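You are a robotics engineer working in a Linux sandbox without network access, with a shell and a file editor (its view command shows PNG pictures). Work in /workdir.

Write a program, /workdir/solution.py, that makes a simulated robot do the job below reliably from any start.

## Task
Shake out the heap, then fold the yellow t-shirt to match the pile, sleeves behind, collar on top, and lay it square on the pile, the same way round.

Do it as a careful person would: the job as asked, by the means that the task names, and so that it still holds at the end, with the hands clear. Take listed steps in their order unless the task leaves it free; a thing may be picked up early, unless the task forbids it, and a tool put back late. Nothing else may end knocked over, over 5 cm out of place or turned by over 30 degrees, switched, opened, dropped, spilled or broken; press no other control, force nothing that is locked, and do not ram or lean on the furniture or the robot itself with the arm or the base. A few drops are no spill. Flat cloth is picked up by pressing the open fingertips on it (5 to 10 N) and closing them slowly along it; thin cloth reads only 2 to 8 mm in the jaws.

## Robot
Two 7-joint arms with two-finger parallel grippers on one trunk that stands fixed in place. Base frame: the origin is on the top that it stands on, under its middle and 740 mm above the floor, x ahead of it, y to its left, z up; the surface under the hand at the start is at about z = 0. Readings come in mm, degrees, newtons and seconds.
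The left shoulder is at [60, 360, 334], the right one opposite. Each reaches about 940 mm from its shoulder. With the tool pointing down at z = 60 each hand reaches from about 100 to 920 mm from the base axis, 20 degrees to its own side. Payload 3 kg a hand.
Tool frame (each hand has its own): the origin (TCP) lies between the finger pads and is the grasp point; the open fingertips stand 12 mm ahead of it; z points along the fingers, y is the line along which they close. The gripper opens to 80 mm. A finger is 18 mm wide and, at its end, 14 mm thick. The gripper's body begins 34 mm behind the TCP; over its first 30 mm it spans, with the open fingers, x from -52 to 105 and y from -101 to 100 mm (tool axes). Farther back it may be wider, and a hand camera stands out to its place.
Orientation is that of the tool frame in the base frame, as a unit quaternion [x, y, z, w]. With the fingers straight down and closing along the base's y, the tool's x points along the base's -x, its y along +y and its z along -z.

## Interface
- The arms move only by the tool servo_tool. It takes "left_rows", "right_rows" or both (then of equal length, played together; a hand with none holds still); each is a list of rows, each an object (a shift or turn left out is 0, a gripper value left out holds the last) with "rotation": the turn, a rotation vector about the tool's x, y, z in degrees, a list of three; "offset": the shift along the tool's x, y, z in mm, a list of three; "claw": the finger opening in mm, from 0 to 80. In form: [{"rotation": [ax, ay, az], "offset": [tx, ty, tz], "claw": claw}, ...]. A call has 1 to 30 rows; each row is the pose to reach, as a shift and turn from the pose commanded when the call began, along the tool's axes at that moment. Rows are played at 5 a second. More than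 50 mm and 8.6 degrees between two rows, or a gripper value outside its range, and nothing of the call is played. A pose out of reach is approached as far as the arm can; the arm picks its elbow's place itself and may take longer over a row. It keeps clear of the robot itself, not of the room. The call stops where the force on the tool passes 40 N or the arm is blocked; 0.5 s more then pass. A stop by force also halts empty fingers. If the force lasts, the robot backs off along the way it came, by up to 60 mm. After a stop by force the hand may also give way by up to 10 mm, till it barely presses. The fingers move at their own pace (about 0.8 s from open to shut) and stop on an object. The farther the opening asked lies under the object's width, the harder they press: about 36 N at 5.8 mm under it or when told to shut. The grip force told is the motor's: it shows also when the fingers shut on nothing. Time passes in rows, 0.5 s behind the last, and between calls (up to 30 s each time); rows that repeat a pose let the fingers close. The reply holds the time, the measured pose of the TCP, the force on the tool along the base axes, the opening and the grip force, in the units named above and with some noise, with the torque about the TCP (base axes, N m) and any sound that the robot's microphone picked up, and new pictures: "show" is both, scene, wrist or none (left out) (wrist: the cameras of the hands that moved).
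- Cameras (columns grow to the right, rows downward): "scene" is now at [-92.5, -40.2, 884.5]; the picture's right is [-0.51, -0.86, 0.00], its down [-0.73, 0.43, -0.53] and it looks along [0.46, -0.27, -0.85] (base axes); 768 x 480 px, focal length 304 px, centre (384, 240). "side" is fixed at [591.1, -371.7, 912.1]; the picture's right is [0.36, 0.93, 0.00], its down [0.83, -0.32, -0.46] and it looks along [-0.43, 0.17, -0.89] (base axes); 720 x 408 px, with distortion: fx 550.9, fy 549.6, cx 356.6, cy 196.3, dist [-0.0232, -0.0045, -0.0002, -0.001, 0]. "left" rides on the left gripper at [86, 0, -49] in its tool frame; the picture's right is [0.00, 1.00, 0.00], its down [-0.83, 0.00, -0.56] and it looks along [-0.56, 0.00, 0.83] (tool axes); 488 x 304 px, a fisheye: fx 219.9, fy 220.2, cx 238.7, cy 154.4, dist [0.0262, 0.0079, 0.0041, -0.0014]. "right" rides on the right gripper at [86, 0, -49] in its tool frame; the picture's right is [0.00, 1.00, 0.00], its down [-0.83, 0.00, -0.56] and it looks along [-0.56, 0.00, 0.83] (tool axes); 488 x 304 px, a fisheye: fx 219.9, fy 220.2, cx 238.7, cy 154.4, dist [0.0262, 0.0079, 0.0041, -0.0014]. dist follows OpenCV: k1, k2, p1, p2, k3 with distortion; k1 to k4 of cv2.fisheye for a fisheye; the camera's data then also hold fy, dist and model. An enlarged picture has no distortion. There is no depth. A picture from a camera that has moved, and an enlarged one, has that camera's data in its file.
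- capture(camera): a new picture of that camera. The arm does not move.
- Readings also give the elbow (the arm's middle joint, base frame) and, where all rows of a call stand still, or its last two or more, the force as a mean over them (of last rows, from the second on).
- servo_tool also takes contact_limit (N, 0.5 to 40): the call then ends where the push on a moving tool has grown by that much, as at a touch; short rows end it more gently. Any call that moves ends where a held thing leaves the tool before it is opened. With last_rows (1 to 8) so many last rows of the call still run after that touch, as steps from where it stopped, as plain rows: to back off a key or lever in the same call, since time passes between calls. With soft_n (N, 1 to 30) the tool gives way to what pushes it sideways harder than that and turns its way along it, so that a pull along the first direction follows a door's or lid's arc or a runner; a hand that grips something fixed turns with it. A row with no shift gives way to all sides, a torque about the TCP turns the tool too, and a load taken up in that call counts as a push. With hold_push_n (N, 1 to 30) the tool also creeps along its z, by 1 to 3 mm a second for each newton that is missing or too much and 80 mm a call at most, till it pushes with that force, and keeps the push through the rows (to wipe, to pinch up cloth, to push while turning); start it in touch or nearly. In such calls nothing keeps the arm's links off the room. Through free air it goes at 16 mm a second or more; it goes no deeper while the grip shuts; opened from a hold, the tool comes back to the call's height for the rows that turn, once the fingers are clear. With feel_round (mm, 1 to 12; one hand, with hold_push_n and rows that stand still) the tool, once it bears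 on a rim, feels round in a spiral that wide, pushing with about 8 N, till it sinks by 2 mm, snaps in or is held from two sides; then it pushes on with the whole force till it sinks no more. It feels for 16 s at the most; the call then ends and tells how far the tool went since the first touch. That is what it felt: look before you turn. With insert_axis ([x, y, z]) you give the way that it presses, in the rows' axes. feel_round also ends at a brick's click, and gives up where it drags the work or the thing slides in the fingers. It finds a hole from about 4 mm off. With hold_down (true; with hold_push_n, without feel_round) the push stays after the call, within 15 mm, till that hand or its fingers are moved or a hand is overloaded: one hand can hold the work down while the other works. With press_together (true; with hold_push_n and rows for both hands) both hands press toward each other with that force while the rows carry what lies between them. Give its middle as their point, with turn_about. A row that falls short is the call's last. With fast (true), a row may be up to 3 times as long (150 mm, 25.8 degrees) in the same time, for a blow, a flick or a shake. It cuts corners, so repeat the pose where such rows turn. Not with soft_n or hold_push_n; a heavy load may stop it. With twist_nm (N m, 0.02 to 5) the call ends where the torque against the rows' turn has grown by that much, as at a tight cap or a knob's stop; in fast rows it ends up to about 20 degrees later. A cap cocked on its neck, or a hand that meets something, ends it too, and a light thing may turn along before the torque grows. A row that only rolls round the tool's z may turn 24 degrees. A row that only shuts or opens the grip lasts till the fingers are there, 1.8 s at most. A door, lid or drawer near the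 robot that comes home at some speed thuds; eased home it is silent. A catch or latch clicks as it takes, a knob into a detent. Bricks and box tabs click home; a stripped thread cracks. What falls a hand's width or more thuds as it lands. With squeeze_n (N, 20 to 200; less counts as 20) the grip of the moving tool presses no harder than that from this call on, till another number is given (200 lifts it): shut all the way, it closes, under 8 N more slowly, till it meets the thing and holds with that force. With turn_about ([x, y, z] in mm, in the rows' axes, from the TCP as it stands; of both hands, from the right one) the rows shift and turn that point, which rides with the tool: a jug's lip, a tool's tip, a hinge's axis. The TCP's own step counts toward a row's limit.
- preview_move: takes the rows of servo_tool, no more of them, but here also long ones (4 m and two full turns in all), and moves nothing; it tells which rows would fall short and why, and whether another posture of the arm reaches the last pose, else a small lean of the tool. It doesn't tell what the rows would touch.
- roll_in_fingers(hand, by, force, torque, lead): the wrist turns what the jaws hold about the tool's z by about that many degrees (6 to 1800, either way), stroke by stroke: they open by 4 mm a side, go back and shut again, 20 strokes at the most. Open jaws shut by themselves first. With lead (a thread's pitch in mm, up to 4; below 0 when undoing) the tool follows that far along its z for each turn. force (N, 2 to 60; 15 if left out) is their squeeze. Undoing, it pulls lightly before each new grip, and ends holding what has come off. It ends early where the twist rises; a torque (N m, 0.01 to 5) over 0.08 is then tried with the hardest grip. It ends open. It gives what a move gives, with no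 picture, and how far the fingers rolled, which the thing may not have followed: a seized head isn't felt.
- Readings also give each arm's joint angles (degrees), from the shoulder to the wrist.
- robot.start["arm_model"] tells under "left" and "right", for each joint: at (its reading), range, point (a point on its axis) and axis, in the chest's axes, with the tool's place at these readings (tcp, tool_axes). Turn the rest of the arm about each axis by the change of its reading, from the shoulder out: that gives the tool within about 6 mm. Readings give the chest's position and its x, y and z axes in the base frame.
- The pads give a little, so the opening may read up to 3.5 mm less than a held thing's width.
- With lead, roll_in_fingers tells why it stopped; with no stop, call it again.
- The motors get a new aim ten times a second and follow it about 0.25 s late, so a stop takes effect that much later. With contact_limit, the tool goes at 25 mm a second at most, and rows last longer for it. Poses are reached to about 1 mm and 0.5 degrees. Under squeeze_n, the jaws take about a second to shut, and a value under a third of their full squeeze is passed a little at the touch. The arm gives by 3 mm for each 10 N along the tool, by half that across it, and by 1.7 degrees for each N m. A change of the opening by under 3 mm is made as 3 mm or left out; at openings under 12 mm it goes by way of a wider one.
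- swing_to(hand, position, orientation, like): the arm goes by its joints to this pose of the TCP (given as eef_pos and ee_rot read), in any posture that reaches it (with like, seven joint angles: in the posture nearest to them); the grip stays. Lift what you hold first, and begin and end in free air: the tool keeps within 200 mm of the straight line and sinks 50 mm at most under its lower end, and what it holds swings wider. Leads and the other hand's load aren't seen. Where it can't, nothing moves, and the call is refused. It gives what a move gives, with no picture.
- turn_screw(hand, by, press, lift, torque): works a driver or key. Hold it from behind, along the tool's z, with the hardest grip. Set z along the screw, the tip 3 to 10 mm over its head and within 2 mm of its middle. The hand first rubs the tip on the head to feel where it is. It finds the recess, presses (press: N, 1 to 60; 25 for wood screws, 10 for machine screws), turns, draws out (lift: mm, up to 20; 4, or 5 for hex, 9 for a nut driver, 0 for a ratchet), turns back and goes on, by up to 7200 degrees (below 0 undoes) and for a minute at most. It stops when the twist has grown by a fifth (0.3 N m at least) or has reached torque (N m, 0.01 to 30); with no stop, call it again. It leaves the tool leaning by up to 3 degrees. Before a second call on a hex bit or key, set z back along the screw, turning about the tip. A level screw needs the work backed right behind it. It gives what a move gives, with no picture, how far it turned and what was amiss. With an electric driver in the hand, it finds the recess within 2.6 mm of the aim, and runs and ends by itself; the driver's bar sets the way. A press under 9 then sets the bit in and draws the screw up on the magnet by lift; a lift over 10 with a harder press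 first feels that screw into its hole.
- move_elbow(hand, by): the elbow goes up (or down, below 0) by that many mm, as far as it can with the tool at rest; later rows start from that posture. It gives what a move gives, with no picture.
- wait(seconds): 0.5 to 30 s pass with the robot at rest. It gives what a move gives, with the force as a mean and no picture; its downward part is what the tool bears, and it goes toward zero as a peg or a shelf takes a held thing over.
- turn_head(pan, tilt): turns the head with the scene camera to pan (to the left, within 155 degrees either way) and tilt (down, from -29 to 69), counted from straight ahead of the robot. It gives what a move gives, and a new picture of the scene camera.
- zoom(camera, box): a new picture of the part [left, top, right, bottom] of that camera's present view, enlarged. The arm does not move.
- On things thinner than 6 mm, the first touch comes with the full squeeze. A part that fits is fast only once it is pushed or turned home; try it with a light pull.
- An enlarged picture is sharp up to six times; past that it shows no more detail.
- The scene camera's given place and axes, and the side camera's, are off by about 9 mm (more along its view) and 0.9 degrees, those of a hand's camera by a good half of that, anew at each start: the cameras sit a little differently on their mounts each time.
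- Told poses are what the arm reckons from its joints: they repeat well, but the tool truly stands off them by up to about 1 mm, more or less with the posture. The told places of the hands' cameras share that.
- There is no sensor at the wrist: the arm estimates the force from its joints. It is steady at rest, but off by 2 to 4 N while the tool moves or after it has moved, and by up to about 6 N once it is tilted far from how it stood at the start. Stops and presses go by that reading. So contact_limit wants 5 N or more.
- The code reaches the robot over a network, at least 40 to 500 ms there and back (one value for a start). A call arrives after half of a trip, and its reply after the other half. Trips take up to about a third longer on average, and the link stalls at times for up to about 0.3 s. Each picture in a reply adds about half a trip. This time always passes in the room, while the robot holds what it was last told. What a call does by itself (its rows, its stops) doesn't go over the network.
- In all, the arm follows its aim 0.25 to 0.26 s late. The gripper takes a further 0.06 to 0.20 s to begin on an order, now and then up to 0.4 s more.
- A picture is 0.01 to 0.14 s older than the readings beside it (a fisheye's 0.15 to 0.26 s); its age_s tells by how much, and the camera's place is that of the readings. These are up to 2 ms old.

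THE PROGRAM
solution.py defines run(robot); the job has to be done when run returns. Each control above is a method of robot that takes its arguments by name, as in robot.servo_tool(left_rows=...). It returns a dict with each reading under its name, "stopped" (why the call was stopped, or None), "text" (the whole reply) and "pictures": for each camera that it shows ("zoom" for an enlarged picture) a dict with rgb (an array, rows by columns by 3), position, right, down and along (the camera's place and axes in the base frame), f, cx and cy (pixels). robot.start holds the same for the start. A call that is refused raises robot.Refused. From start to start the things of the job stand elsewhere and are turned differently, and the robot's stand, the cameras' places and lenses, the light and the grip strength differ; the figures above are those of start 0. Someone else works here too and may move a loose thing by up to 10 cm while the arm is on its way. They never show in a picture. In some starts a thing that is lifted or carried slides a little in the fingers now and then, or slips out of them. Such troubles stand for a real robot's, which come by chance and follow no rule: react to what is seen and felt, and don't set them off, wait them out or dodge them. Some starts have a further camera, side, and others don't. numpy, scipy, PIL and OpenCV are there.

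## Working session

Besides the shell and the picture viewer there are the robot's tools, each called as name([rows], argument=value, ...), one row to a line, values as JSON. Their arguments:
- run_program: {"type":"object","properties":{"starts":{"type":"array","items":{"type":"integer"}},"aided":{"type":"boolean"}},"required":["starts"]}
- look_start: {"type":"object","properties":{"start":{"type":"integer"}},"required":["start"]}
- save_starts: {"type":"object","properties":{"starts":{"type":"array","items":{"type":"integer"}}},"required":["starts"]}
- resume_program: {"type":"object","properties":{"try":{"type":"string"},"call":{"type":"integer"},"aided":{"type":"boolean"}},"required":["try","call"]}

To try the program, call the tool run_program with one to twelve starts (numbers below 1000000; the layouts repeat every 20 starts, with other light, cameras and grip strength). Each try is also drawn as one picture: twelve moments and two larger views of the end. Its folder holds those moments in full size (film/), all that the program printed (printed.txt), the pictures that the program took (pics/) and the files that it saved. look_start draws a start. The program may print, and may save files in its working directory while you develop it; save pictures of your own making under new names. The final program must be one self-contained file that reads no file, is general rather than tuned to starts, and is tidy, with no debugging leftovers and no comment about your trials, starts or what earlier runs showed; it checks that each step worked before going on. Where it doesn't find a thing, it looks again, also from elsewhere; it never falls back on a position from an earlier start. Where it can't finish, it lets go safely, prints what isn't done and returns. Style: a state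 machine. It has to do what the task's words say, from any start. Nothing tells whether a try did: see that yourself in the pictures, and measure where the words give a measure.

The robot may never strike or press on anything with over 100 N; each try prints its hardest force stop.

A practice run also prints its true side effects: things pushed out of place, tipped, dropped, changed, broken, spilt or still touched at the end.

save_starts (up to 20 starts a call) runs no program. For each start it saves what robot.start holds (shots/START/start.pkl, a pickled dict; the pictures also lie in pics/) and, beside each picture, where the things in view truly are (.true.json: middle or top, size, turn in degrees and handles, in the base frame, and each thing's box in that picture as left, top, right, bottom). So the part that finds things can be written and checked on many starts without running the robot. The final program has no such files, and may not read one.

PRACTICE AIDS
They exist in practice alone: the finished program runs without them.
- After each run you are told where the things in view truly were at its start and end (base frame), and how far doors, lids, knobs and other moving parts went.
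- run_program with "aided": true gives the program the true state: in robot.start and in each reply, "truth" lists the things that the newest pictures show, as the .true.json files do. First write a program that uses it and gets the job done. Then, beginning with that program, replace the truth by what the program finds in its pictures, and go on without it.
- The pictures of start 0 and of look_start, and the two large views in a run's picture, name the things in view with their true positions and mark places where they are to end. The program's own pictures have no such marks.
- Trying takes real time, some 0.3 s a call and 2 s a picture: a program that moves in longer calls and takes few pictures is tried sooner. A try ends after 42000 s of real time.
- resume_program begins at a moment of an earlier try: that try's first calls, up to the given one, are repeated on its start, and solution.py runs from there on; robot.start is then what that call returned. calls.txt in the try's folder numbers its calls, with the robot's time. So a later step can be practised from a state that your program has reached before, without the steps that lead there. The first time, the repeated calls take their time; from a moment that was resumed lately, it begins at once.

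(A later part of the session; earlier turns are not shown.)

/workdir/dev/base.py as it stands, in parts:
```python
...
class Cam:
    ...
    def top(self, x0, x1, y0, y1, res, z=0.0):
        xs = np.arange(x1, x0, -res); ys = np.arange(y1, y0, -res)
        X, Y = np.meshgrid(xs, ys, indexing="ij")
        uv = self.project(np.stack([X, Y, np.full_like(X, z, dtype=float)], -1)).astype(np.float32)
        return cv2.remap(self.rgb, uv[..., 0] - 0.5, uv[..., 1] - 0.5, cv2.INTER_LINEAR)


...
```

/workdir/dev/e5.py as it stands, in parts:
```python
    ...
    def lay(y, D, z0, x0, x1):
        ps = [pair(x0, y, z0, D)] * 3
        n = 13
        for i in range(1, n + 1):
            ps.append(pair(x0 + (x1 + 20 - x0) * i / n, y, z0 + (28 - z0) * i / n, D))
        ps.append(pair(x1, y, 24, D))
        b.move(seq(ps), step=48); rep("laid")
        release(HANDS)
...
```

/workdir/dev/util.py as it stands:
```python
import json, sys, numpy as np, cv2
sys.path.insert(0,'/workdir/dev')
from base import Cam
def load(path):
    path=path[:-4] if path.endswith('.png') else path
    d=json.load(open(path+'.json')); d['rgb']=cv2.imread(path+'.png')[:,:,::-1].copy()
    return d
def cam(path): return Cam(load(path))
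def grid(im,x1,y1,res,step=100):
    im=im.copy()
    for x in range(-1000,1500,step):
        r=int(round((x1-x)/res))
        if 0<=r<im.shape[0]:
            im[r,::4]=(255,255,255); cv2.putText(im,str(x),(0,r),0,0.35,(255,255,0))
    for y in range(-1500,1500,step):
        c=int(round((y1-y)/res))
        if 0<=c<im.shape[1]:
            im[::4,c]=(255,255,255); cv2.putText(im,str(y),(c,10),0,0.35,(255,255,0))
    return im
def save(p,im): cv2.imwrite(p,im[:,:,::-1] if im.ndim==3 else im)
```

```bash
cd /workdir; cat > dev/sheet.py <<'E'
import sys,glob,json,cv2,numpy as np,re
X0,X1,Y0,Y1,RES=60,680,-780,20,1.5
def row(d,sc=0.36,n=10):
    ims=[]
    for k in range(n):
        try:
            im=cv2.imread(f'{d}/top_{k}.png'); assert im is not None
        except Exception:
            ims.append(None); continue
        g=np.percentile(im,99); im=np.clip(im.astype(float)*235/g,0,255).astype(np.uint8)
        try:
            t=json.load(open(f'{d}/top_{k}.json'))
            for j,p in enumerate(t['own_corners']+[t['neck']]):
                cv2.circle(im,(int((Y1-p[1])/RES),int((X1-p[0])/RES)),8,[(255,0,0),(255,255,0),(0,255,0),(255,0,255),(255,255,255)][j],-1)
        except Exception: pass
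        ims.append(cv2.resize(im,None,fx=sc,fy=sc,interpolation=cv2.INTER_AREA))
    z=np.zeros_like(next(i for i in ims if i is not None))
    out=np.hstack([z if i is None else i for i in ims]); cv2.putText(out,d.split('_')[-1],(2,14),0,0.5,(255,255,255)); return out
if __name__=='__main__':
    cv2.imwrite(sys.argv[1],np.vstack([row(d) for d in sys.argv[2:]]))
E
python3 dev/sheet.py pics/s6a.png runs/006_start{0,2,3,4,6,7}; python3 dev/sheet.py pics/s6b.png runs/006_start{8,9,14,15,5}
```

```text
[ WARN:0@0.128] global loadsave.cpp:275 findDecoder imread_('runs/006_start0/top_9.png'): can't open/read file: check file path/integrity
[ WARN:0@0.297] global loadsave.cpp:275 findDecoder imread_('runs/006_start3/top_9.png'): can't open/read file: check file path/integrity
[ WARN:0@0.385] global loadsave.cpp:275 findDecoder imread_('runs/006_start4/top_9.png'): can't open/read file: check file path/integrity
[ WARN:0@0.476] global loadsave.cpp:275 findDecoder imread_('runs/006_start6/top_9.png'): can't open/read file: check file path/integrity
[ WARN:0@0.565] global loadsave.cpp:275 findDecoder imread_('runs/006_start7/top_9.png'): can't open/read file: check file path/integrity
[ WARN:0@0.118] global loadsave.cpp:275 findDecoder imread_('runs/006_start8/top_9.png'): can't open/read file: check file path/integrity
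[ WARN:0@0.203] global loadsave.cpp:275 findDecoder imread_('runs/006_start9/top_9.png'): can't open/read file: check file path/integrity
[ WARN:0@0.292] global loadsave.cpp:275 findDecoder imread_('runs/006_start14/top_9.png'): can't open/read file: check file path/integrity
[ WARN:0@0.381] global loadsave.cpp:275 findDecoder imread_('runs/006_start15/top_9.png'): can't open/read file: check file path/integrity
[ WARN:0@0.421] global loadsave.cpp:275 findDecoder imread_('runs/006_start5/top_4.png'): can't open/read file: check file path/integrity
[ WARN:0@0.422] global loadsave.cpp:275 findDecoder imread_('runs/006_start5/top_5.png'): can't open/read file: check file path/integrity
[ WARN:0@0.422] global loadsave.cpp:275 findDecoder imread_('runs/006_start5/top_6.png'): can't open/read file: check file path/integrity
[ WARN:0@0.422] global loadsave.cpp:275 findDecoder imread_('runs/006_start5/top_7.png'): can't open/read file: check file path/integrity
[ WARN:0@0.422] global loadsave.cpp:275 findDecoder imread_('runs/006_start5/top_8.png'): can't open/read file: check file path/integrity
[ WARN:0@0.422] global loadsave.cpp:275 findDecoder imread_('runs/006_start5/top_9.png'): can't open/read file: check file path/integrity
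```

View /workdir/pics/s6a.png

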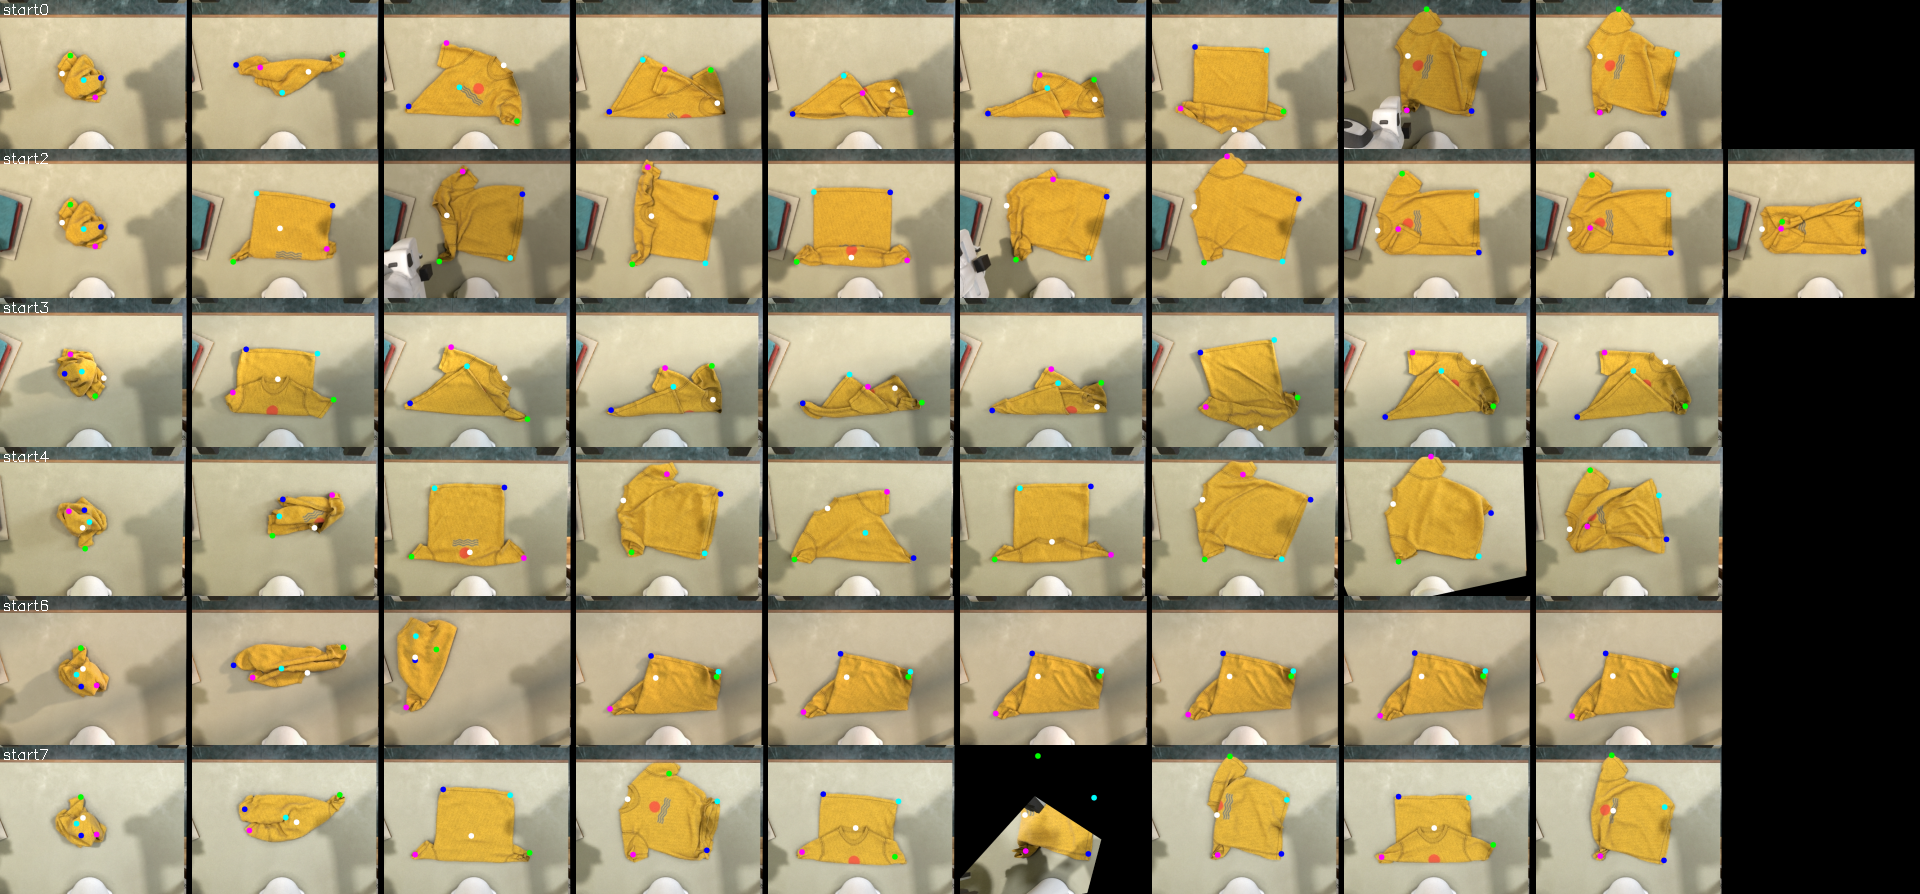

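View /workdir/pics/s6b.png

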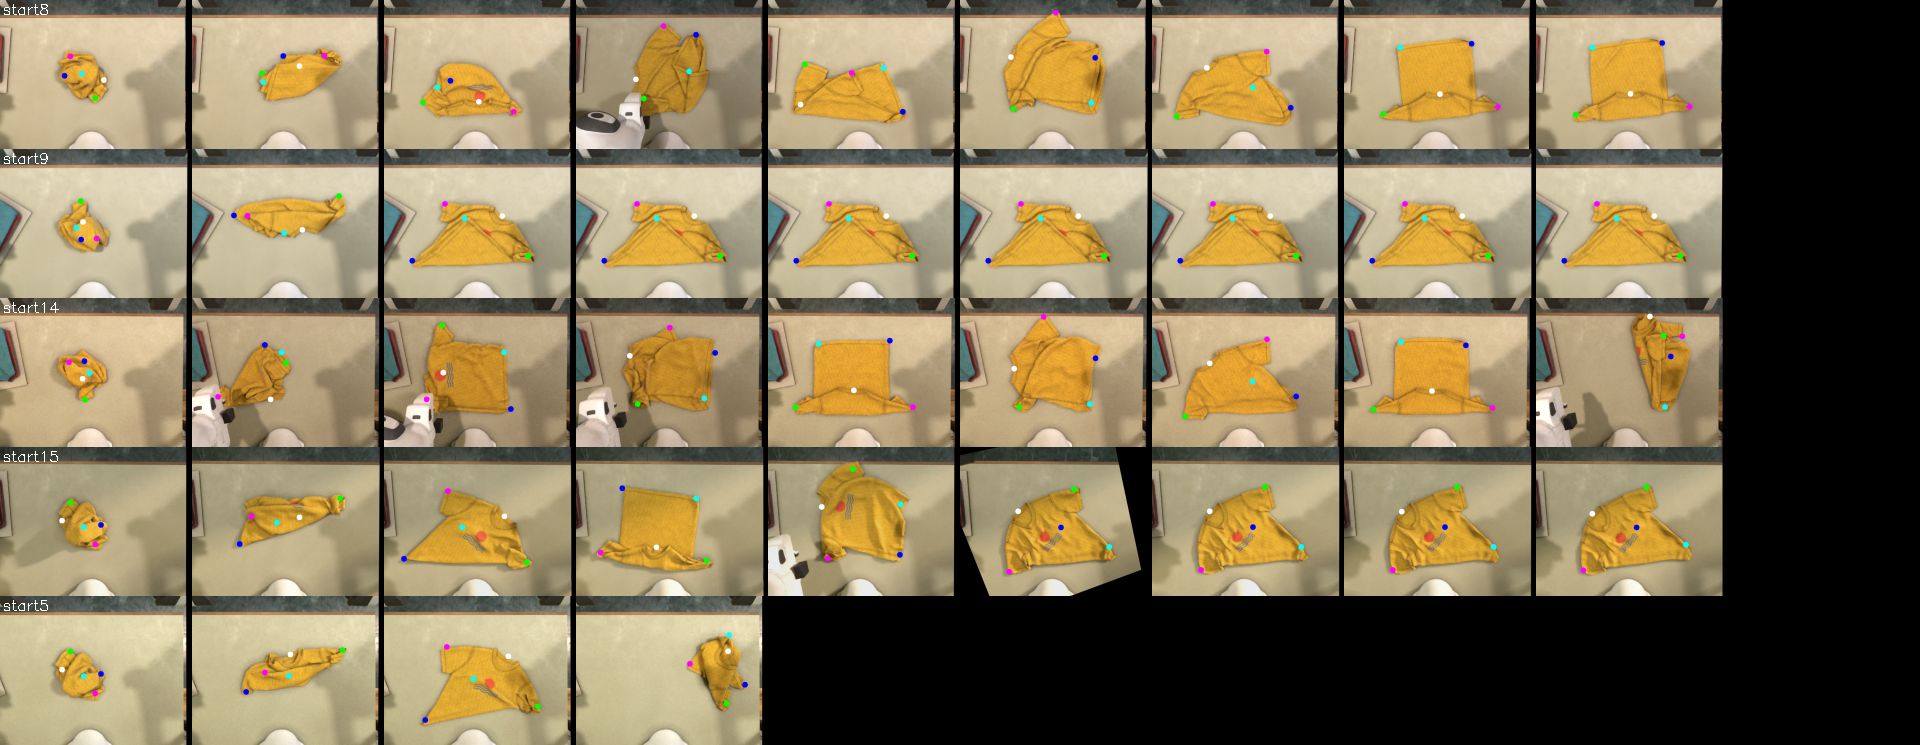

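```bash
cd /workdir; grep -h -B1 "blocked" runs/006_start{2,4,7,8,15}/log.txt | sed -E 's/\(\[\[.*//' | cut -c1-220 | head -50; echo; sed -E 's/\(\[\[.*//' runs/006_start9/log.txt | cut -c1-200 | sed -n 1,40p
```

```text
laid r4324 s 233.9 [([214, -248, 25], 3.1, [2, 1, 2]), ([214, -493, 25], 3.3, [0, -1, 1])] None 
released r4386 s 236.0 [([215, -248, 71], 44.9, [-1, 2, 0]), ([214, -492, 70], 44.4, [0, -1, 1])] stopped in row 4 (left hand): the arm was blocked (arm near the other arm); the commanded pose is now the measured one 

look 0 r12 s 4.2 [([430, 120, 350], 80.0, [-2, -1, 1]), ([490, -370, 560], 80.0, [0, 1, -1])] None 
corners [([280, -415], 0.27), ([448, -282], 0.29), ([458, -332], 0.29), ([254, -324], 0.39), ([386, -232], 0.4), ([258, -368], 0.4), ([329, -229], 0.4), ([382, -370], 0.43), ([328, -402], 0.45)] named
SINGLE
low r46 s 8.0 [([430, 120, 350], 80.0, [-2, 0, 2]), ([437, -316, 20], 26.2, [-1, -1, 3])] None 
pinch r374 s 14.3 [([430, 120, 350], 80.0, [-2, 0, 2]), ([437, -316, 19], 6.7, [0, 1, 6])] None 
shaken r591 s 21.1 [([430, 120, 350], 80.0, [1, 2, 2]), ([361, -108, 556], 3.8, [-1, 0, -1])] None 
dragged r715 s 25.4 [([430, 120, 350], 80.0, [1, 2, 0]), ([437, -600, 29], 3.8, [-1, 1, 0])] None 
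released r757 s 27.3 [([430, 120, 350], 80.0, [1, 2, 0]), ([437, -601, 130], 45.1, [-1, 0, 0])] None 
look 1 r768 s 30.6 [([430, 120, 350], 80.0, [-1, 1, 2]), ([490, -370, 560], 80.0, [0, 0, -2])] None 
corners [([401, -156], 0.3), ([484, -594], 0.3), ([329, -502], 0.35), ([314, -316], 0.37), ([316, -402], 0.38), ([412, -614], 0.38), ([338, -247], 0.44)] named [0, 2] red 0.0 area 53192.25
ANY
low r793 s 34.8 [([409, -182, 20], 26.2, [1, 0, 1]), ([457, -591, 20], 25.8, [0, 1, 0])] None 
pinch r857 s 37.3 [([409, -182, 16], 2.1, [2, 2, 5]), ([457, -591, 16], 1.9, [-2, 2, 7])] None 
raised r921 s 40.2 [([451, -142, 437], 2.1, [0, -1, 1]), ([448, -549, 437], 1.9, [-1, 0, -2])] None 
stretched r976 s 43.2 [([450, -86, 440], 2.1, [-1, -2, -1]), ([451, -606, 439], 1.9, [-1, 2, -1])] None 
eased 508 r991 s 44.3 [([450, -90, 440], 2.1, [0, 0, 0]), ([450, -599, 441], 1.9, [-1, 1, -1])] None 
shaken r1061 s 47.9 [([450, -91, 440], 2.1, [1, 0, 0]), ([450, -599, 440], 1.9, [-1, 2, -1])] None 
laid r1166 s 52.6 [([215, -92, 24], 2.1, [0, 1, 1]), ([215, -598, 24], 1.9, [0, 1, 0])] None 
released r1219 s 54.9 [([215, -92, 124], 45.1, [-1, -2, 1]), ([215, -598, 124], 45.4, [0, -1, -1])] None 
look 2 r1242 s 59.9 [([430, 119, 351], 45.1, [-1, 0, 1]), ([490, -370, 560], 80.0, [0, 2, -3])] None 
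corners [([198, -103], 0.23), ([215, -602], 0.28), ([384, -216], 0.28), ([454, -229], 0.29), ([436, -439], 0.39), ([370, -523], 0.4)] named [0, 2, 3] red 292.5 area 85311.0
TT
low r1254 s 64.6 [([433, -247, 52], 26.2, [0, 0, 1]), ([232, -581, 71], 26.0, [0, -1, 0])] None 
pinch r1258 s 66.5 [([432, -248, 46], 0.0, [-1, 1, 0]), ([232, -580, 64], 0.0, [0, 0, 0])] None 
released r1264 s 68.9 [([433, -247, 146], 45.4, [0, 1, -1]), ([232, -581, 165], 45.1, [-2, 1, -2])] None 
look 3 r1273 s 72.4 [([430, 121, 348], 45.4, [-1, 0, 0]), ([492, -370, 558], 80.0, [-1, 2, -3])] None 
corners [([198, -103], 0.24), ([383, -216], 0.28), ([215, -602], 0.28), ([454, -229], 0.29), ([436, -439], 0.39), ([368, -524], 0.4)] named [0, 2, 3] red 299.25 area 85358.25
ANY
low r1284 s 76.8 [([433, -246, 53], 26.2, [-1, 2, -1]), ([232, -581, 73], 26.2, [0, 0, -1])] None 
pinch r1289 s 78.7 [([433, -247, 42], 0.0, [-2, 0, 1]), ([232, -580, 65], 0.0, [0, -1, -1])] None 
released r1294 s 80.8 [([432, -246, 142], 44.3, [-2, 0, 1]), ([231, -581, 165], 44.7, [0, 1, -1])] None 
look 4 r1303 s 84.5 [([428, 119, 350], 44.3, [-2, 1, 3]), ([490, -370, 561], 79.8, [0, 2, -2])] None 
corners [([200, -103], 0.24), ([215, -602], 0.28), ([384, -216], 0.28), ([454, -229], 0.29), ([436, -439], 0.39), ([368, -524], 0.4)] named [0, 2, 3] red 285.75 area 85268.25
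TT
low r1314 s 88.8 [([434, -247, 52], 26.5, [-2, 0, -1]), ([231, -581, 72], 26.5, [-1, -1, -1])] None 
pinch r1318 s 90.7 [([433, -247, 44], 0.0, [-1, 0, 0]), ([231, -580, 65], 0.0, [-1, 0, -1])] None 
released r1325 s 93.5 [([433, -247, 144], 44.7, [-1, 0, 2]), ([233, -581, 165], 44.9, [-1, 0, -1])] None 
look 5 r1334 s 97.1 [([430, 119, 350], 44.7, [-1, 0, 0]), ([489, -371, 560], 79.8, [0, 1, -1])] None 
corners [([200, -102], 0.23), ([383, -216], 0.28), ([215, -602], 0.28), ([454, -229], 0.3), ([436, -438], 0.4), ([370, -522], 0.41)] named [0, 2, 3] red 306.0 area 85425.75
ANY
```

```bash
cd /workdir; sed -E 's/\(\[\[.*//' runs/006_start2/log.txt | cut -c1-190 | sed -n '45,100p'; grep -n -B3 -A1 "blocked" runs/006_start2/calls.txt | cut -c1-250 | head -20; ls runs/006_start2 runs/006_start2/film
```

```text
laid r2654 s 131.4 [([216, -133, 24], 3.1, [0, -2, -1]), ([216, -557, 23], 3.1, [2, 2, 1])] None 
released r2699 s 133.6 [([216, -134, 124], 45.1, [0, -1, 1]), ([216, -558, 123], 45.4, [0, 0, 0])] None 
look 4 r2719 s 139.6 [([396, 66, 315], 45.1, [-1, 0, 0]), ([490, -370, 560], 80.0, [0, -1, 0])] None 
corners [([220, -91], 0.26), ([515, -178], 0.29), ([508, -490], 0.3), ([222, -571], 0.3), ([281, -529], 0.35), ([276, -134], 0.38)] named [0, 1, 2, 3] red 1260.0 area 113404.5
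SIDE
low r2739 s 143.6 [([229, -117, 20], 26.1, [2, 0, -1]), ([495, -197, 19], 26.4, [0, -1, 2])] None 
pinch r2918 s 150.4 [([228, -118, 15], 3.4, [-1, 0, 6]), ([496, -196, 15], 2.2, [-1, 0, 5])] None 
raised r3000 s 153.8 [([449, -232, 467], 3.4, [0, -3, -1]), ([453, -509, 468], 2.2, [-1, 0, -1])] None 
laid r3102 s 158.9 [([219, -232, 23], 3.4, [1, -1, 2]), ([214, -510, 24], 2.2, [0, 1, 1])] None 
released r3140 s 161.8 [([219, -232, 123], 45.4, [0, -1, -1]), ([215, -510, 125], 44.5, [1, 0, 0])] None 
look 5 r3160 s 169.3 [([273, -142, 181], 45.4, [1, -2, -1]), ([490, -370, 560], 79.6, [1, 0, 0])] None 
corners [([512, -600], 0.27), ([596, -366], 0.31), ([218, -522], 0.33), ([216, -240], 0.34), ([490, -175], 0.37), ([242, -202], 0.41), ([396, -175], 0.42), ([248, -272], 0.43)] named [0, 1, 
frame -16.366461200547946 63.614224869775896
SIDE
low r3190 s 176.6 [([252, -227, 21], 26.6, [1, -2, 2]), ([241, -508, 20], 25.6, [0, 0, 2])] None 
pinch r3363 s 183.4 [([253, -228, 17], 3.0, [0, -2, 6]), ([242, -508, 16], 2.2, [-1, 1, 6])] None 
raised r3426 s 186.1 [([287, -226, 143], 2.9, [-1, 0, 0]), ([279, -508, 151], 2.2, [0, 0, -1])] None 
laid r3540 s 192.3 [([214, -229, 24], 2.9, [0, 0, 1]), ([215, -511, 24], 2.2, [2, 0, 1])] None 
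released r3566 s 194.4 [([215, -230, 124], 45.4, [0, -2, 2]), ([216, -510, 123], 44.9, [0, -1, 0])] None 
look 6 r3591 s 202.6 [([406, 67, 327], 45.4, [0, -2, 0]), ([490, -370, 561], 79.8, [1, 0, 1])] None 
corners [([599, -362], 0.29), ([218, -526], 0.3), ([490, -600], 0.31), ([216, -204], 0.32), ([232, -271], 0.34), ([506, -157], 0.34), ([404, -140], 0.35), ([599, -226], 0.36)] named [0, 1, 2
frame -15.22013780896997 8.358827674046196
LINE 128
low r3627 s 207.7 [([556, -212, 20], 26.4, [-1, -2, 2]), ([462, -562, 20], 25.8, [-1, 0, 1])] None 
pinch r3781 s 214.7 [([557, -214, 15], 2.5, [-2, 1, 6]), ([462, -562, 15], 3.9, [-1, 0, 6])] None 
raised r3838 s 217.6 [([449, -152, 404], 2.2, [-1, -2, 1]), ([449, -515, 405], 3.8, [0, 0, 0])] None 
laid r3923 s 222.2 [([236, -153, 24], 2.2, [-1, -1, 2]), ([236, -516, 24], 3.8, [1, 1, 1])] None 
released r3948 s 224.3 [([236, -153, 124], 45.0, [0, -2, 0]), ([236, -515, 124], 44.9, [0, 0, -1])] None 
look 7 r3961 s 229.6 [([403, 67, 318], 45.0, [0, 0, 1]), ([490, -370, 560], 80.0, [1, -1, 0])] None 
corners [([510, -535], 0.27), ([242, -547], 0.27), ([542, -301], 0.34), ([588, -226], 0.36), ([300, -114], 0.36), ([407, -116], 0.38), ([242, -172], 0.43)] named [0, 1, 2] red 1019.25 area 1
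frame -1.1338046472540027 4.8743407330265285
LINE 95
low r3976 s 233.2 [([438, -138, 20], 25.9, [0, -3, 2]), ([431, -516, 20], 26.2, [-1, -1, 2])] None 
pinch r4081 s 240.2 [([438, -138, 15], 0.0, [0, -1, 6]), ([431, -516, 15], 2.4, [-2, 0, 6])] None 
released r4121 s 242.6 [([438, -138, 112], 44.5, [-1, -2, 1]), ([430, -516, 112], 44.9, [0, -1, 0])] None 
look 8 r4133 s 247.2 [([430, 89, 325], 44.5, [-1, 0, 2]), ([490, -370, 560], 80.0, [1, 0, 0])] None 
corners [([512, -535], 0.27), ([242, -547], 0.28), ([539, -296], 0.33), ([582, -218], 0.36), ([402, -115], 0.37), ([305, -114], 0.38), ([248, -168], 0.44)] named [0, 1, 2] red 972.0 area 116
frame -0.5926527847911838 5.787299867839479
low r4148 s 250.7 [([542, -221, 20], 25.6, [-1, -1, 1]), ([469, -511, 20], 26.4, [-1, 0, 1])] None 
pinch r4328 s 258.1 [([542, -221, 15], 5.1, [2, -2, 6]), ([470, -512, 15], 2.9, [0, -3, 6])] None 
folded r4420 s 260.7 [([344, -218, 23], 2.5, [1, -1, 6]), ([410, -511, 21], 2.7, [1, 0, 2])] None 
released r4521 s 264.0 [([343, -218, 121], 44.7, [1, -1, -1]), ([410, -512, 121], 44.7, [1, 0, -1])] None 
look 9 r4540 s 269.1 [([422, 88, 331], 44.7, [0, -1, 1]), ([490, -370, 560], 79.6, [1, 0, 1])] None 
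runs/006_start2:
calls.txt
film
film.png
log.txt
pics
printed.txt
solution.py
top_0.json
top_0.png
top_1.json
top_1.png
top_2.json
top_2.png
top_3.json
top_3.png
top_4.json
top_4.png
top_5.json
top_5.png
top_6.json
top_6.png
top_7.json
top_7.png
top_8.json
top_8.png
top_9.json
top_9.png

runs/006_start2/film:
00_0s.png
01_22s.png
02_35s.png
03_60s.png
04_84s.png
05_101s.png
06_123s.png
07_138s.png
08_168s.png
09_206s.png
10_230s.png
11_269s.png
```

```bash
cd /workdir; sed -n '55,75p' runs/006_start2/calls.txt | cut -c1-200; head -5 runs/006_start2/calls.txt | cut -c1-300; python3 - <<'E'
import pickle,numpy as np
s=pickle.load(open('shots/0/start.pkl','rb'))
for h in ('left','right'):
    m=s['arm_model'][h]
    for k in m: print(h,k,np.round(m[k],2).tolist() if not isinstance(m[k],str) else m[k])
E
```

```text
55 131.4 s servo_tool
56 133.6 s servo_tool
57 136.3 s servo_tool
58 138.5 s swing_to
59 139.6 s wait
60 139.7 s zoom
61 139.8 s preview_move
62 142.2 s servo_tool
63 143.6 s servo_tool
64 150.4 s servo_tool
65 153.8 s servo_tool
66 158.9 s servo_tool
67 161.8 s servo_tool
68 163.6 s servo_tool
69 168.3 s swing_to
70 169.3 s wait
71 169.4 s zoom
72 169.6 s preview_move
73 175.2 s servo_tool
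74 176.6 s servo_tool
75 183.4 s servo_tool
1 1.6 s servo_tool
2 2.8 s swing_to
3 3.9 s wait
4 3.9 s zoom
5 4.2 s preview_move
left at [31.76, 18.02, 4.63, 100.62, -1.64, 61.42, 36.95]
left range [[-164.0, 164.0], [-99.0, 99.0], [-164.0, 164.0], [6.0, 174.0], [-164.0, 164.0], [-33.0, 179.0], [-209.0, 119.0]]
left point [[60.0, 360.0, 0.0], [60.0, 360.0, 0.0], [143.1, 308.5, 300.5], [206.1, 261.7, 275.1], [508.5, 37.2, 163.8], [508.5, 37.2, 163.8], [578.9, -15.7, 56.8]]
left axis [[0.0, 0.0, -1.0], [0.53, 0.85, 0.0], [-0.26, 0.16, -0.95], [0.59, 0.81, -0.02], [-0.7, 0.53, 0.48], [0.6, 0.8, 0.0], [0.0, -0.0, 1.0]]Traceback (most recent call last):
  File "<stdin>", line 5, in <module>
    return _wrapfunc(a, 'round', decimals=decimals, out=out)
    return _wrapit(obj, method, *args, **kwds)
    result = getattr(arr, method)(*args, **kwds)
numpy._core._exceptions._UFuncOutputCastingError: Cannot cast ufunc 'multiply' output from dtype('float64') to dtype('bool') with casting rule 'same_kind'
```

View /workdir/runs/006_start2/film.png

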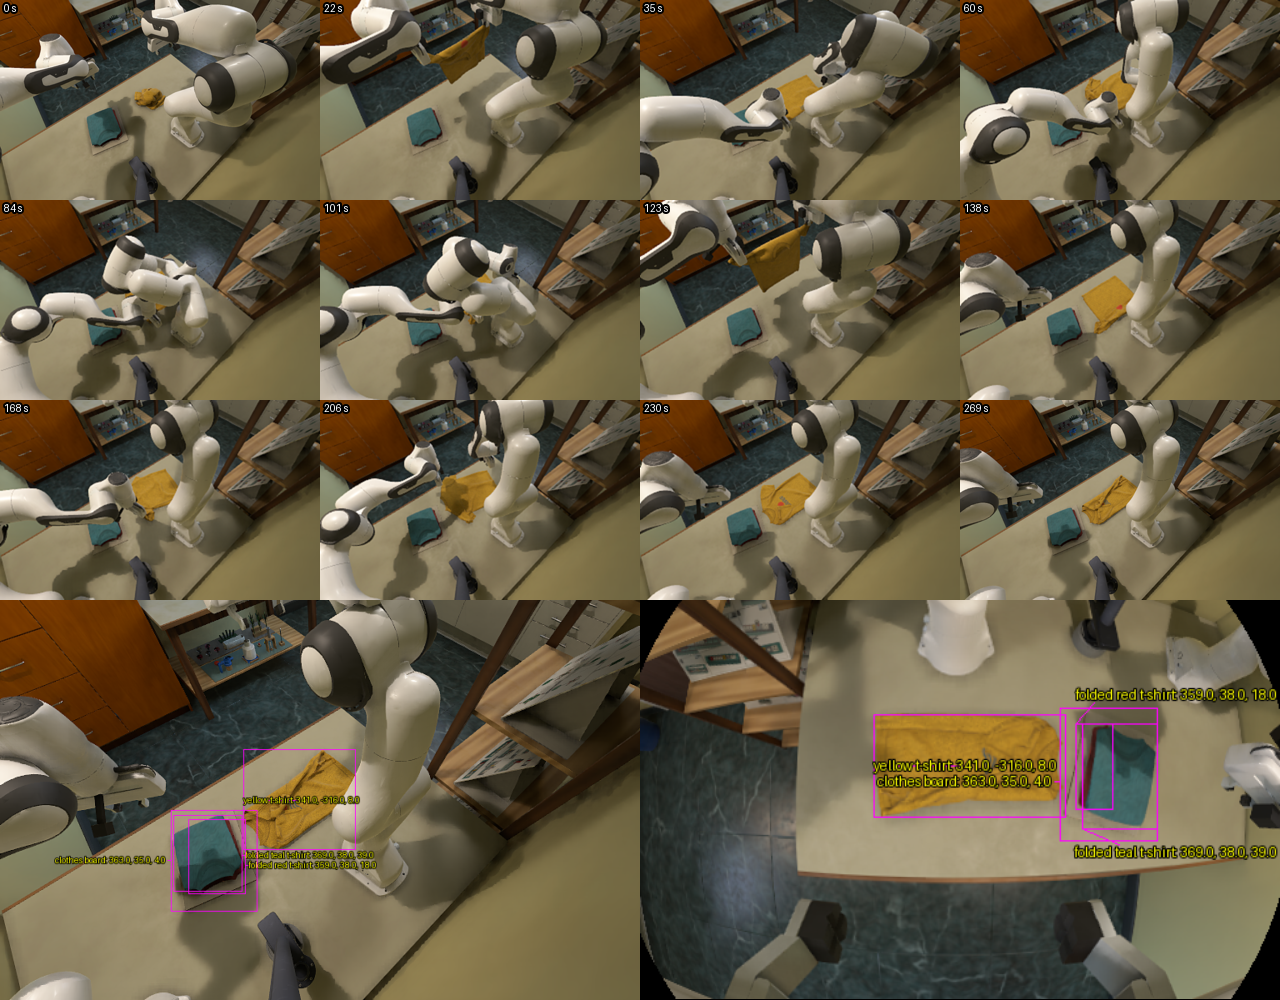

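```bash
cd /workdir; python3 - <<'E'
import re,pickle,glob
for s in [0,1,2,3,4,5,6,7,8,9,14,15]:
    st=pickle.load(open(f'shots/{s}/start.pkl','rb')); var=int(st['pictures']['scene']['f']*10)%4
    L=open(f'runs/006_start{s}/log.txt').read().splitlines()
    out=[]
    P=lambda l:(int(re.search(r' r(\d+) ',l)[1]),float(re.search(r' s ([\d.]+)',l)[1]),eval(re.search(r'(\[\(\[.*?\]\)\])',l)[1]))
    for a,b in zip(L,L[1:]):
        if b.startswith('pinch'):
            r0,t0,p0=P(a); r1,t1,p1=P(b)
            out.append('%.1fs/%dr z%d,%d w%.1f,%.1f'%(t1-t0,r1-r0,p1[0][0][2],p1[1][0][2],p1[0][1],p1[1][1]))
    print(s,'var',var,' | '.join(out))
E
grep -h -B2 -A2 "left the tool" runs/006_start{5,6,14}/log.txt | sed -E 's/; the comm.*//' | cut -c1-200; grep -h "stopped" runs/006_start{1,4,7,15}/log.txt | grep -v "as much as" | sed -E 's/; the comm.*//' | cut -c1-220
```

```text
0 var 3 7.2s/373r z350,16 w80.1,3.1 | 7.2s/229r z16,17 w2.4,3.8 | 7.4s/180r z15,15 w4.2,2.4 | 7.0s/152r z15,16 w3.5,4.5 | 2.6s/70r z14,17 w3.1,3.5 | 7.4s/201r z15,15 w2.8,2.4 | 7.3s/154r z18,16 w3.5,3.8 | 7.0s/132r z18,15 w6.3,0.0 | 7.0s/165r z16,15 w3.8,1.4
1 var 2 1.8s/5r z164,158 w0.0,0.0 | 1.7s/5r z168,157 w0.0,0.0 | 2.2s/7r z169,151 w0.0,0.0 | 6.3s/198r z58,88 w1.1,0.0 | 2.1s/6r z164,154 w0.0,0.0 | 2.1s/5r z167,155 w0.0,0.0 | 2.4s/6r z89,104 w0.0,0.0 | 2.0s/38r z82,109 w0.0,0.0 | 1.8s/6r z102,129 w0.0,0.0
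2 var 2 3.0s/217r z16,18 w2.9,3.4 | 7.0s/182r z18,15 w4.6,1.9 | 7.0s/198r z17,16 w4.2,2.4 | 2.2s/63r z18,16 w3.4,3.4 | 6.8s/179r z15,15 w3.4,2.2 | 6.8s/173r z17,16 w3.0,2.2 | 7.0s/154r z15,15 w2.5,3.9 | 7.0s/105r z15,15 w0.0,2.4 | 7.4s/180r z15,15 w5.1,2.9
3 var 0 2.3s/170r z17,19 w2.6,2.6 | 6.2s/155r z15,16 w2.9,4.3 | 6.3s/173r z16,16 w5.0,2.9 | 6.3s/166r z15,15 w6.7,2.6 | 2.4s/80r z15,16 w2.4,4.8 | 2.3s/65r z15,17 w1.9,2.2 | 2.5s/74r z15,16 w3.6,3.6 | 1.9s/5r z85,104 w0.0,0.0 | 2.7s/60r z16,15 w2.4,3.4
4 var 3 7.1s/435r z350,19 w79.9,7.2 | 7.1s/282r z17,17 w5.0,2.9 | 7.0s/179r z16,15 w1.8,2.5 | 7.1s/189r z16,15 w2.9,3.6 | 6.9s/194r z16,15 w4.0,3.6 | 7.3s/153r z16,15 w1.4,4.3 | 7.4s/146r z15,17 w2.2,3.6 | 7.0s/183r z14,16 w1.8,3.2 | 6.8s/104r z14,15 w0.0,2.9
5 var 3 3.0s/145r z350,16 w79.9,4.3 | 6.9s/189r z15,19 w4.3,4.0 | 6.9s/180r z15,15 w3.6,2.9
6 var 1 6.3s/283r z350,17 w79.9,7.6 | 6.2s/173r z17,16 w3.6,7.6 | 2.5s/80r z17,18 w3.2,4.0 | 2.5s/69r z16,15 w3.2,0.0 | 6.3s/180r z17,15 w2.9,0.0 | 2.2s/68r z16,15 w3.2,0.0 | 2.7s/77r z17,15 w3.2,0.0 | 1.8s/49r z16,15 w3.2,0.0 | 2.4s/76r z16,15 w3.2,2.2
7 var 3 6.8s/292r z350,19 w80.1,4.0 | 7.0s/203r z15,17 w2.0,4.6 | 6.8s/135r z16,15 w2.9,3.3 | 7.0s/208r z15,17 w4.0,4.0 | 6.8s/194r z16,15 w3.1,2.4 | 3.0s/63r z14,16 w2.0,0.0 | 7.0s/186r z14,14 w5.1,3.3 | 7.0s/145r z16,14 w3.3,3.5 | 6.8s/203r z16,14 w4.0,4.2
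8 var 1 2.3s/139r z350,18 w80.0,2.3 | 6.3s/242r z20,18 w3.5,3.8 | 2.4s/72r z16,18 w2.3,3.2 | 2.5s/61r z14,15 w2.3,2.0 | 2.3s/81r z14,15 w0.9,2.3 | 2.3s/53r z16,17 w3.5,2.6 | 6.3s/143r z15,15 w2.9,3.5 | 6.3s/130r z16,15 w0.0,2.0 | 6.3s/198r z16,15 w2.6,3.2
9 var 1 6.3s/328r z350,19 w80.0,6.7 | 2.5s/64r z16,16 w2.1,1.9 | 1.9s/4r z46,64 w0.0,0.0 | 1.9s/5r z42,65 w0.0,0.0 | 1.9s/4r z44,65 w0.0,0.0 | 1.9s/5r z43,68 w0.0,0.0 | 1.9s/5r z43,68 w0.0,0.0 | 1.9s/4r z45,72 w0.0,0.0 | 1.9s/5r z43,72 w0.0,0.0
14 var 0 1.9s/154r z22,22 w4.1,3.8 | 2.0s/75r z18,16 w4.0,2.7 | 6.4s/136r z16,16 w2.3,2.2 | 6.4s/167r z17,16 w6.5,2.5 | 2.5s/63r z15,16 w2.9,2.3 | 2.4s/60r z15,15 w3.2,2.3 | 6.4s/134r z15,15 w3.4,4.1 | 6.4s/134r z16,16 w1.6,5.4
15 var 1 6.1s/280r z350,16 w80.0,2.7 | 2.3s/58r z16,15 w2.7,3.5 | 2.4s/54r z15,16 w2.0,4.3 | 2.2s/61r z17,14 w2.3,1.6 | 6.2s/132r z15,14 w5.1,1.6 | 6.1s/155r z15,15 w0.0,2.3 | 2.2s/47r z16,15 w0.0,2.3 | 6.2s/135r z15,16 w0.0,0.4 | 1.9s/49r z15,16 w2.0,2.7
pinch r1480 s 71.4 [([441, -241, 15], 3.6, [0, 2, 7]), ([214, -609, 15], 2.9, [0, -3, 6])] None ([[164, -151, 11], [334, -353, 1], [210, -621, 1], [462, -235, 1]], 0.66)
raised r1569 s 75.8 [([449, -130, 436], 3.2, [0, 2, 0]), ([451, -562, 439], 2.9, [0, 2, 2])] None ([[434, -179, 104], [436, -473, 105], [452, -572, 419], [453, -114, 406]], 0.25)
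stretched r1616 s 78.3 [([450, -85, 441], 0.0, [0, 3, 0]), ([450, -605, 441], 2.9, [0, 1, 3])] stopped in row 5 (left hand): the held thing left the tool
eased 508 r1631 s 79.1 [([450, -91, 440], 0.0, [0, 2, 0]), ([450, -599, 440], 2.9, [0, 0, 3])] None ([[417, -708, 10], [498, -544, 94], [451, -607, 419], [464, -467, 1]], 0.17)
laid r1738 s 84.0 [([214, -90, 24], 0.0, [0, 0, 0]), ([216, -598, 23], 2.9, [0, 1, 3])] None ([[310, -684, 13], [517, -617, 21], [219, -603, 3], [398, -455, 1]], 0.27)
--
pinch r920 s 40.0 [([342, -241, 17], 3.6, [-1, 1, 6]), ([451, -601, 16], 7.6, [-1, 0, 6])] None ([[392, -153, 7], [378, -352, 2], [460, -614, 1], [338, -234, 0]], 0.39)
raised r995 s 43.1 [([450, -159, 436], 3.6, [-1, 1, 0]), ([452, -535, 436], 6.8, [2, 2, 0])] None ([[479, -158, 146], [462, -452, 116], [455, -550, 419], [460, -130, 395]], 0.21)
stretched r1054 s 45.6 [([451, -109, 439], 3.6, [0, 0, -1]), ([450, -582, 439], 0.0, [-1, 0, -1])] stopped in row 6 (right hand): the held thing left the tool
eased 461 r1073 s 46.4 [([450, -115, 440], 3.6, [-1, 2, 0]), ([450, -576, 440], 0.0, [0, -1, -1])] None ([[389, -174, 159], [446, -213, 2], [431, -290, 16], [452, -78, 397]], 0.18)
laid r1199 s 51.0 [([216, -117, 24], 3.6, [-1, 1, 1]), ([213, -576, 24], 0.0, [0, 0, -1])] None ([[411, -109, 11], [513, -113, 2], [458, -198, 1], [223, -76, 9]], 0.42)
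--
low r4065 s 239.4 [([217, -116, 20], 26.1, [-1, 0, 0]), ([481, -229, 19], 25.7, [1, 0, 1])] None ([[483, -487, 7], [495, -220, 1], [211, -105, 3], [222, -598, 11]], 0.72)
pinch r4199 s 245.8 [([218, -117, 16], 1.6, [0, 1, 6]), ([482, -229, 16], 5.4, [1, 1, 6])] None ([[485, -482, 6], [490, -230, 1], [206, -111, 2], [224, -589, 11]], 0.72)
raised r4229 s 247.0 [([228, -117, 81], 0.0, [0, 0, -1]), ([483, -251, 80], 5.0, [0, 1, -1])] stopped in row 3 (left hand): the held thing left the tool
laid r4429 s 254.1 [([215, -226, 24], 0.0, [2, 0, -1]), ([214, -514, 24], 5.0, [4, 0, 0])] None ([[437, -542, 9], [212, -518, 5], [522, -511, 36], [520, -589, 2]], 0.45)
released r4503 s 257.7 [([215, -226, 124], 45.4, [0, 0, -1]), ([216, -514, 123], 45.2, [1, 0, -1])] None ([[437, -542, 9], [227, -517, 10], [523, -511, 36], [520, -589, 2]], 0.44)
pinch r510 s 67.0 [([398, -248, 58], 1.1, [0, -1, 2]), ([280, -344, 88], 0.0, [3, -1, 1])] stopped in row 5 (right hand): the arm was blocked
low r831 s 115.8 [([396, -234, 101], 44.8, [0, -1, -1]), ([298, -349, 112], 79.8, [1, 1, -1])] stopped in row 16 (right hand): the arm was blocked (arm near the robot's body)
released r4386 s 236.0 [([215, -248, 71], 44.9, [-1, 2, 0]), ([214, -492, 70], 44.4, [0, -1, 1])] stopped in row 4 (left hand): the arm was blocked (arm near the other arm)
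```

```bash
cd /workdir; python3 - <<'E'
import cv2,numpy as np
ims=[cv2.imread(f'runs/006_start{s}/top_{k}.png') for s,k in [(2,6),(2,7),(2,9),(0,2),(14,4),(0,7)]]
cv2.imwrite('pics/t.png',np.vstack([np.hstack(ims[:3]),np.hstack(ims[3:])]))
E
```

```text
(no output)
```

View /workdir/pics/t.png

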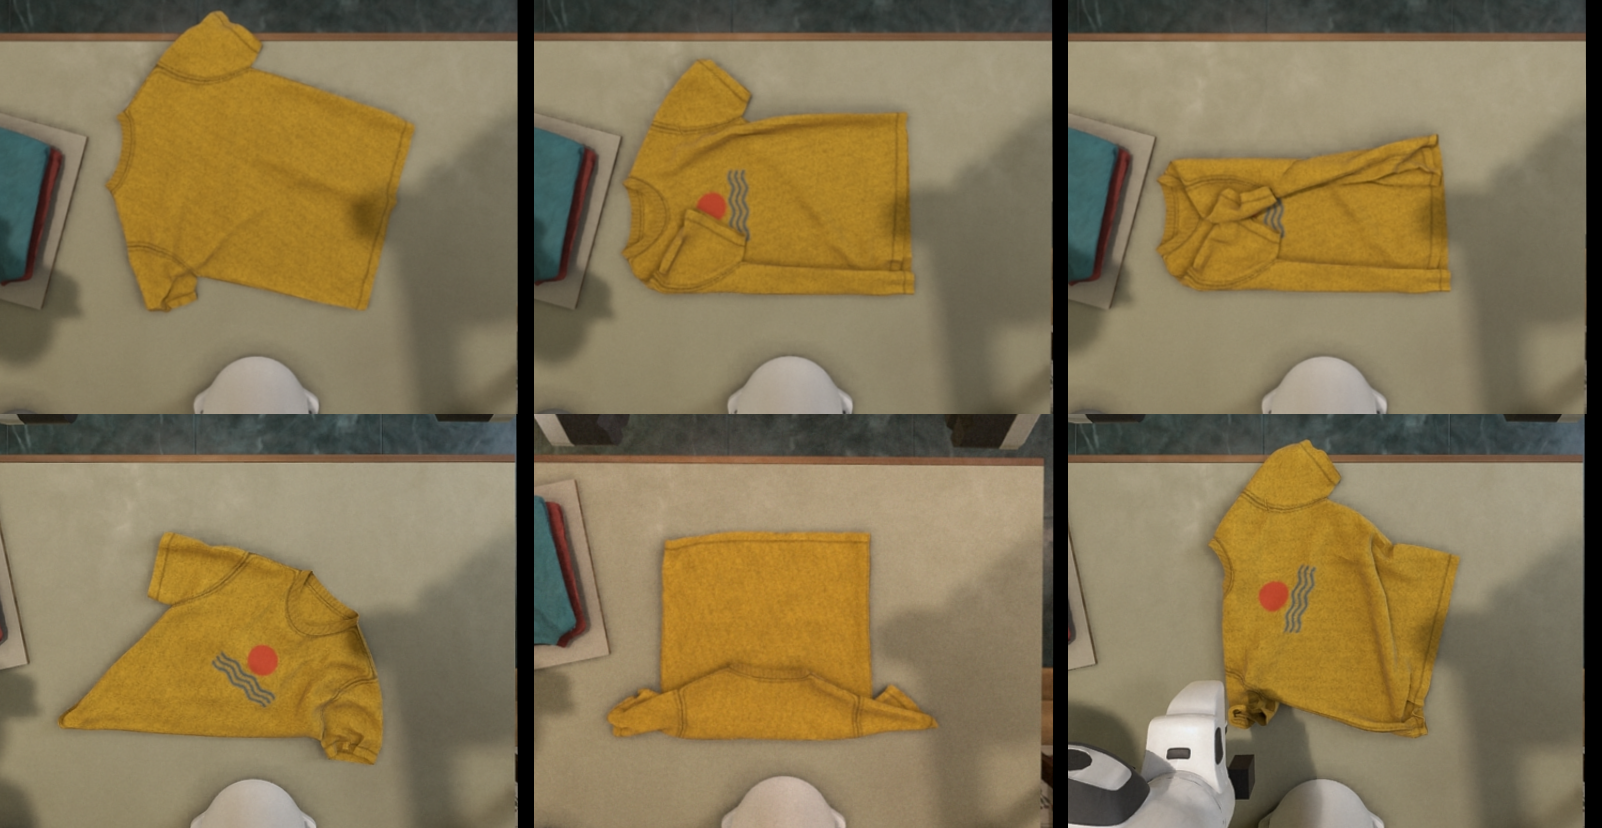

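```bash
cd /workdir
python3 - <<'E'
import cv2,numpy as np,json,sys,glob
sys.path.insert(0,'dev')
from base import *
from util import *
for s,k in [(2,6),(2,7)]:
    print(json.load(open(f'runs/006_start{s}/top_{k}.json')))
z=sorted(glob.glob('runs/006_start2/pics/*zoom*.png')); print(z)
out=[]
for i in (6,7):
    c=cam(z[i]); im=c.top(150,670,-650,-70,0.7,3)
    out.append(grid(im,670,-70,0.7,50))
save('pics/t.png',np.hstack(out))
E
grep -h "^look" runs/006_start*/log.txt | grep -oE "[0-9.]+\)$" | sort | uniq -c | tail -8
```

```text
{'name': 'yellow t-shirt', 'centre': [402.0, -342.0, 4.0], 'corners': [[657.0, -298.0, -24.0], [207.0, -197.0, 8.0], [206.0, -522.0, 11.0], [483.0, -595.0, 2.0]], 'top_z': 26.0, 'own_corners': [[472.0, -591.0, 2.0], [211.0, -523.0, 2.0], [207.0, -197.0, 8.0], [650.0, -292.0, -18.0]], 'lies_open': 0.93, 'neck': [440.0, -156.0, 2.0]}
{'name': 'yellow t-shirt', 'centre': [362.0, -315.0, 5.0], 'corners': [[499.0, -532.0, 2.0], [577.0, -222.0, 6.0], [254.0, -129.0, 10.0], [228.0, -543.0, 2.0]], 'top_z': 28.0, 'own_corners': [[249.0, -541.0, 8.0], [487.0, -533.0, 2.0], [577.0, -222.0, 6.0], [346.0, -205.0, 16.0]], 'lies_open': 0.79, 'neck': [341.0, -120.0, 2.0]}
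['runs/006_start2/pics/004_zoom.png', 'runs/006_start2/pics/028_zoom.png', 'runs/006_start2/pics/042_zoom.png', 'runs/006_start2/pics/058_zoom.png', 'runs/006_start2/pics/078_zoom.png', 'runs/006_start2/pics/092_zoom.png', 'runs/006_start2/pics/105_zoom.png', 'runs/006_start2/pics/119_zoom.png', 'runs/006_start2/pics/129_zoom.png', 'runs/006_start2/pics/140_zoom.png']
      2 0.79)
      1 0.8)
      1 0.82)
      1 0.84)
      1 0.85)
      1 0.88)
      1 0.92)
      1 0.93)
```

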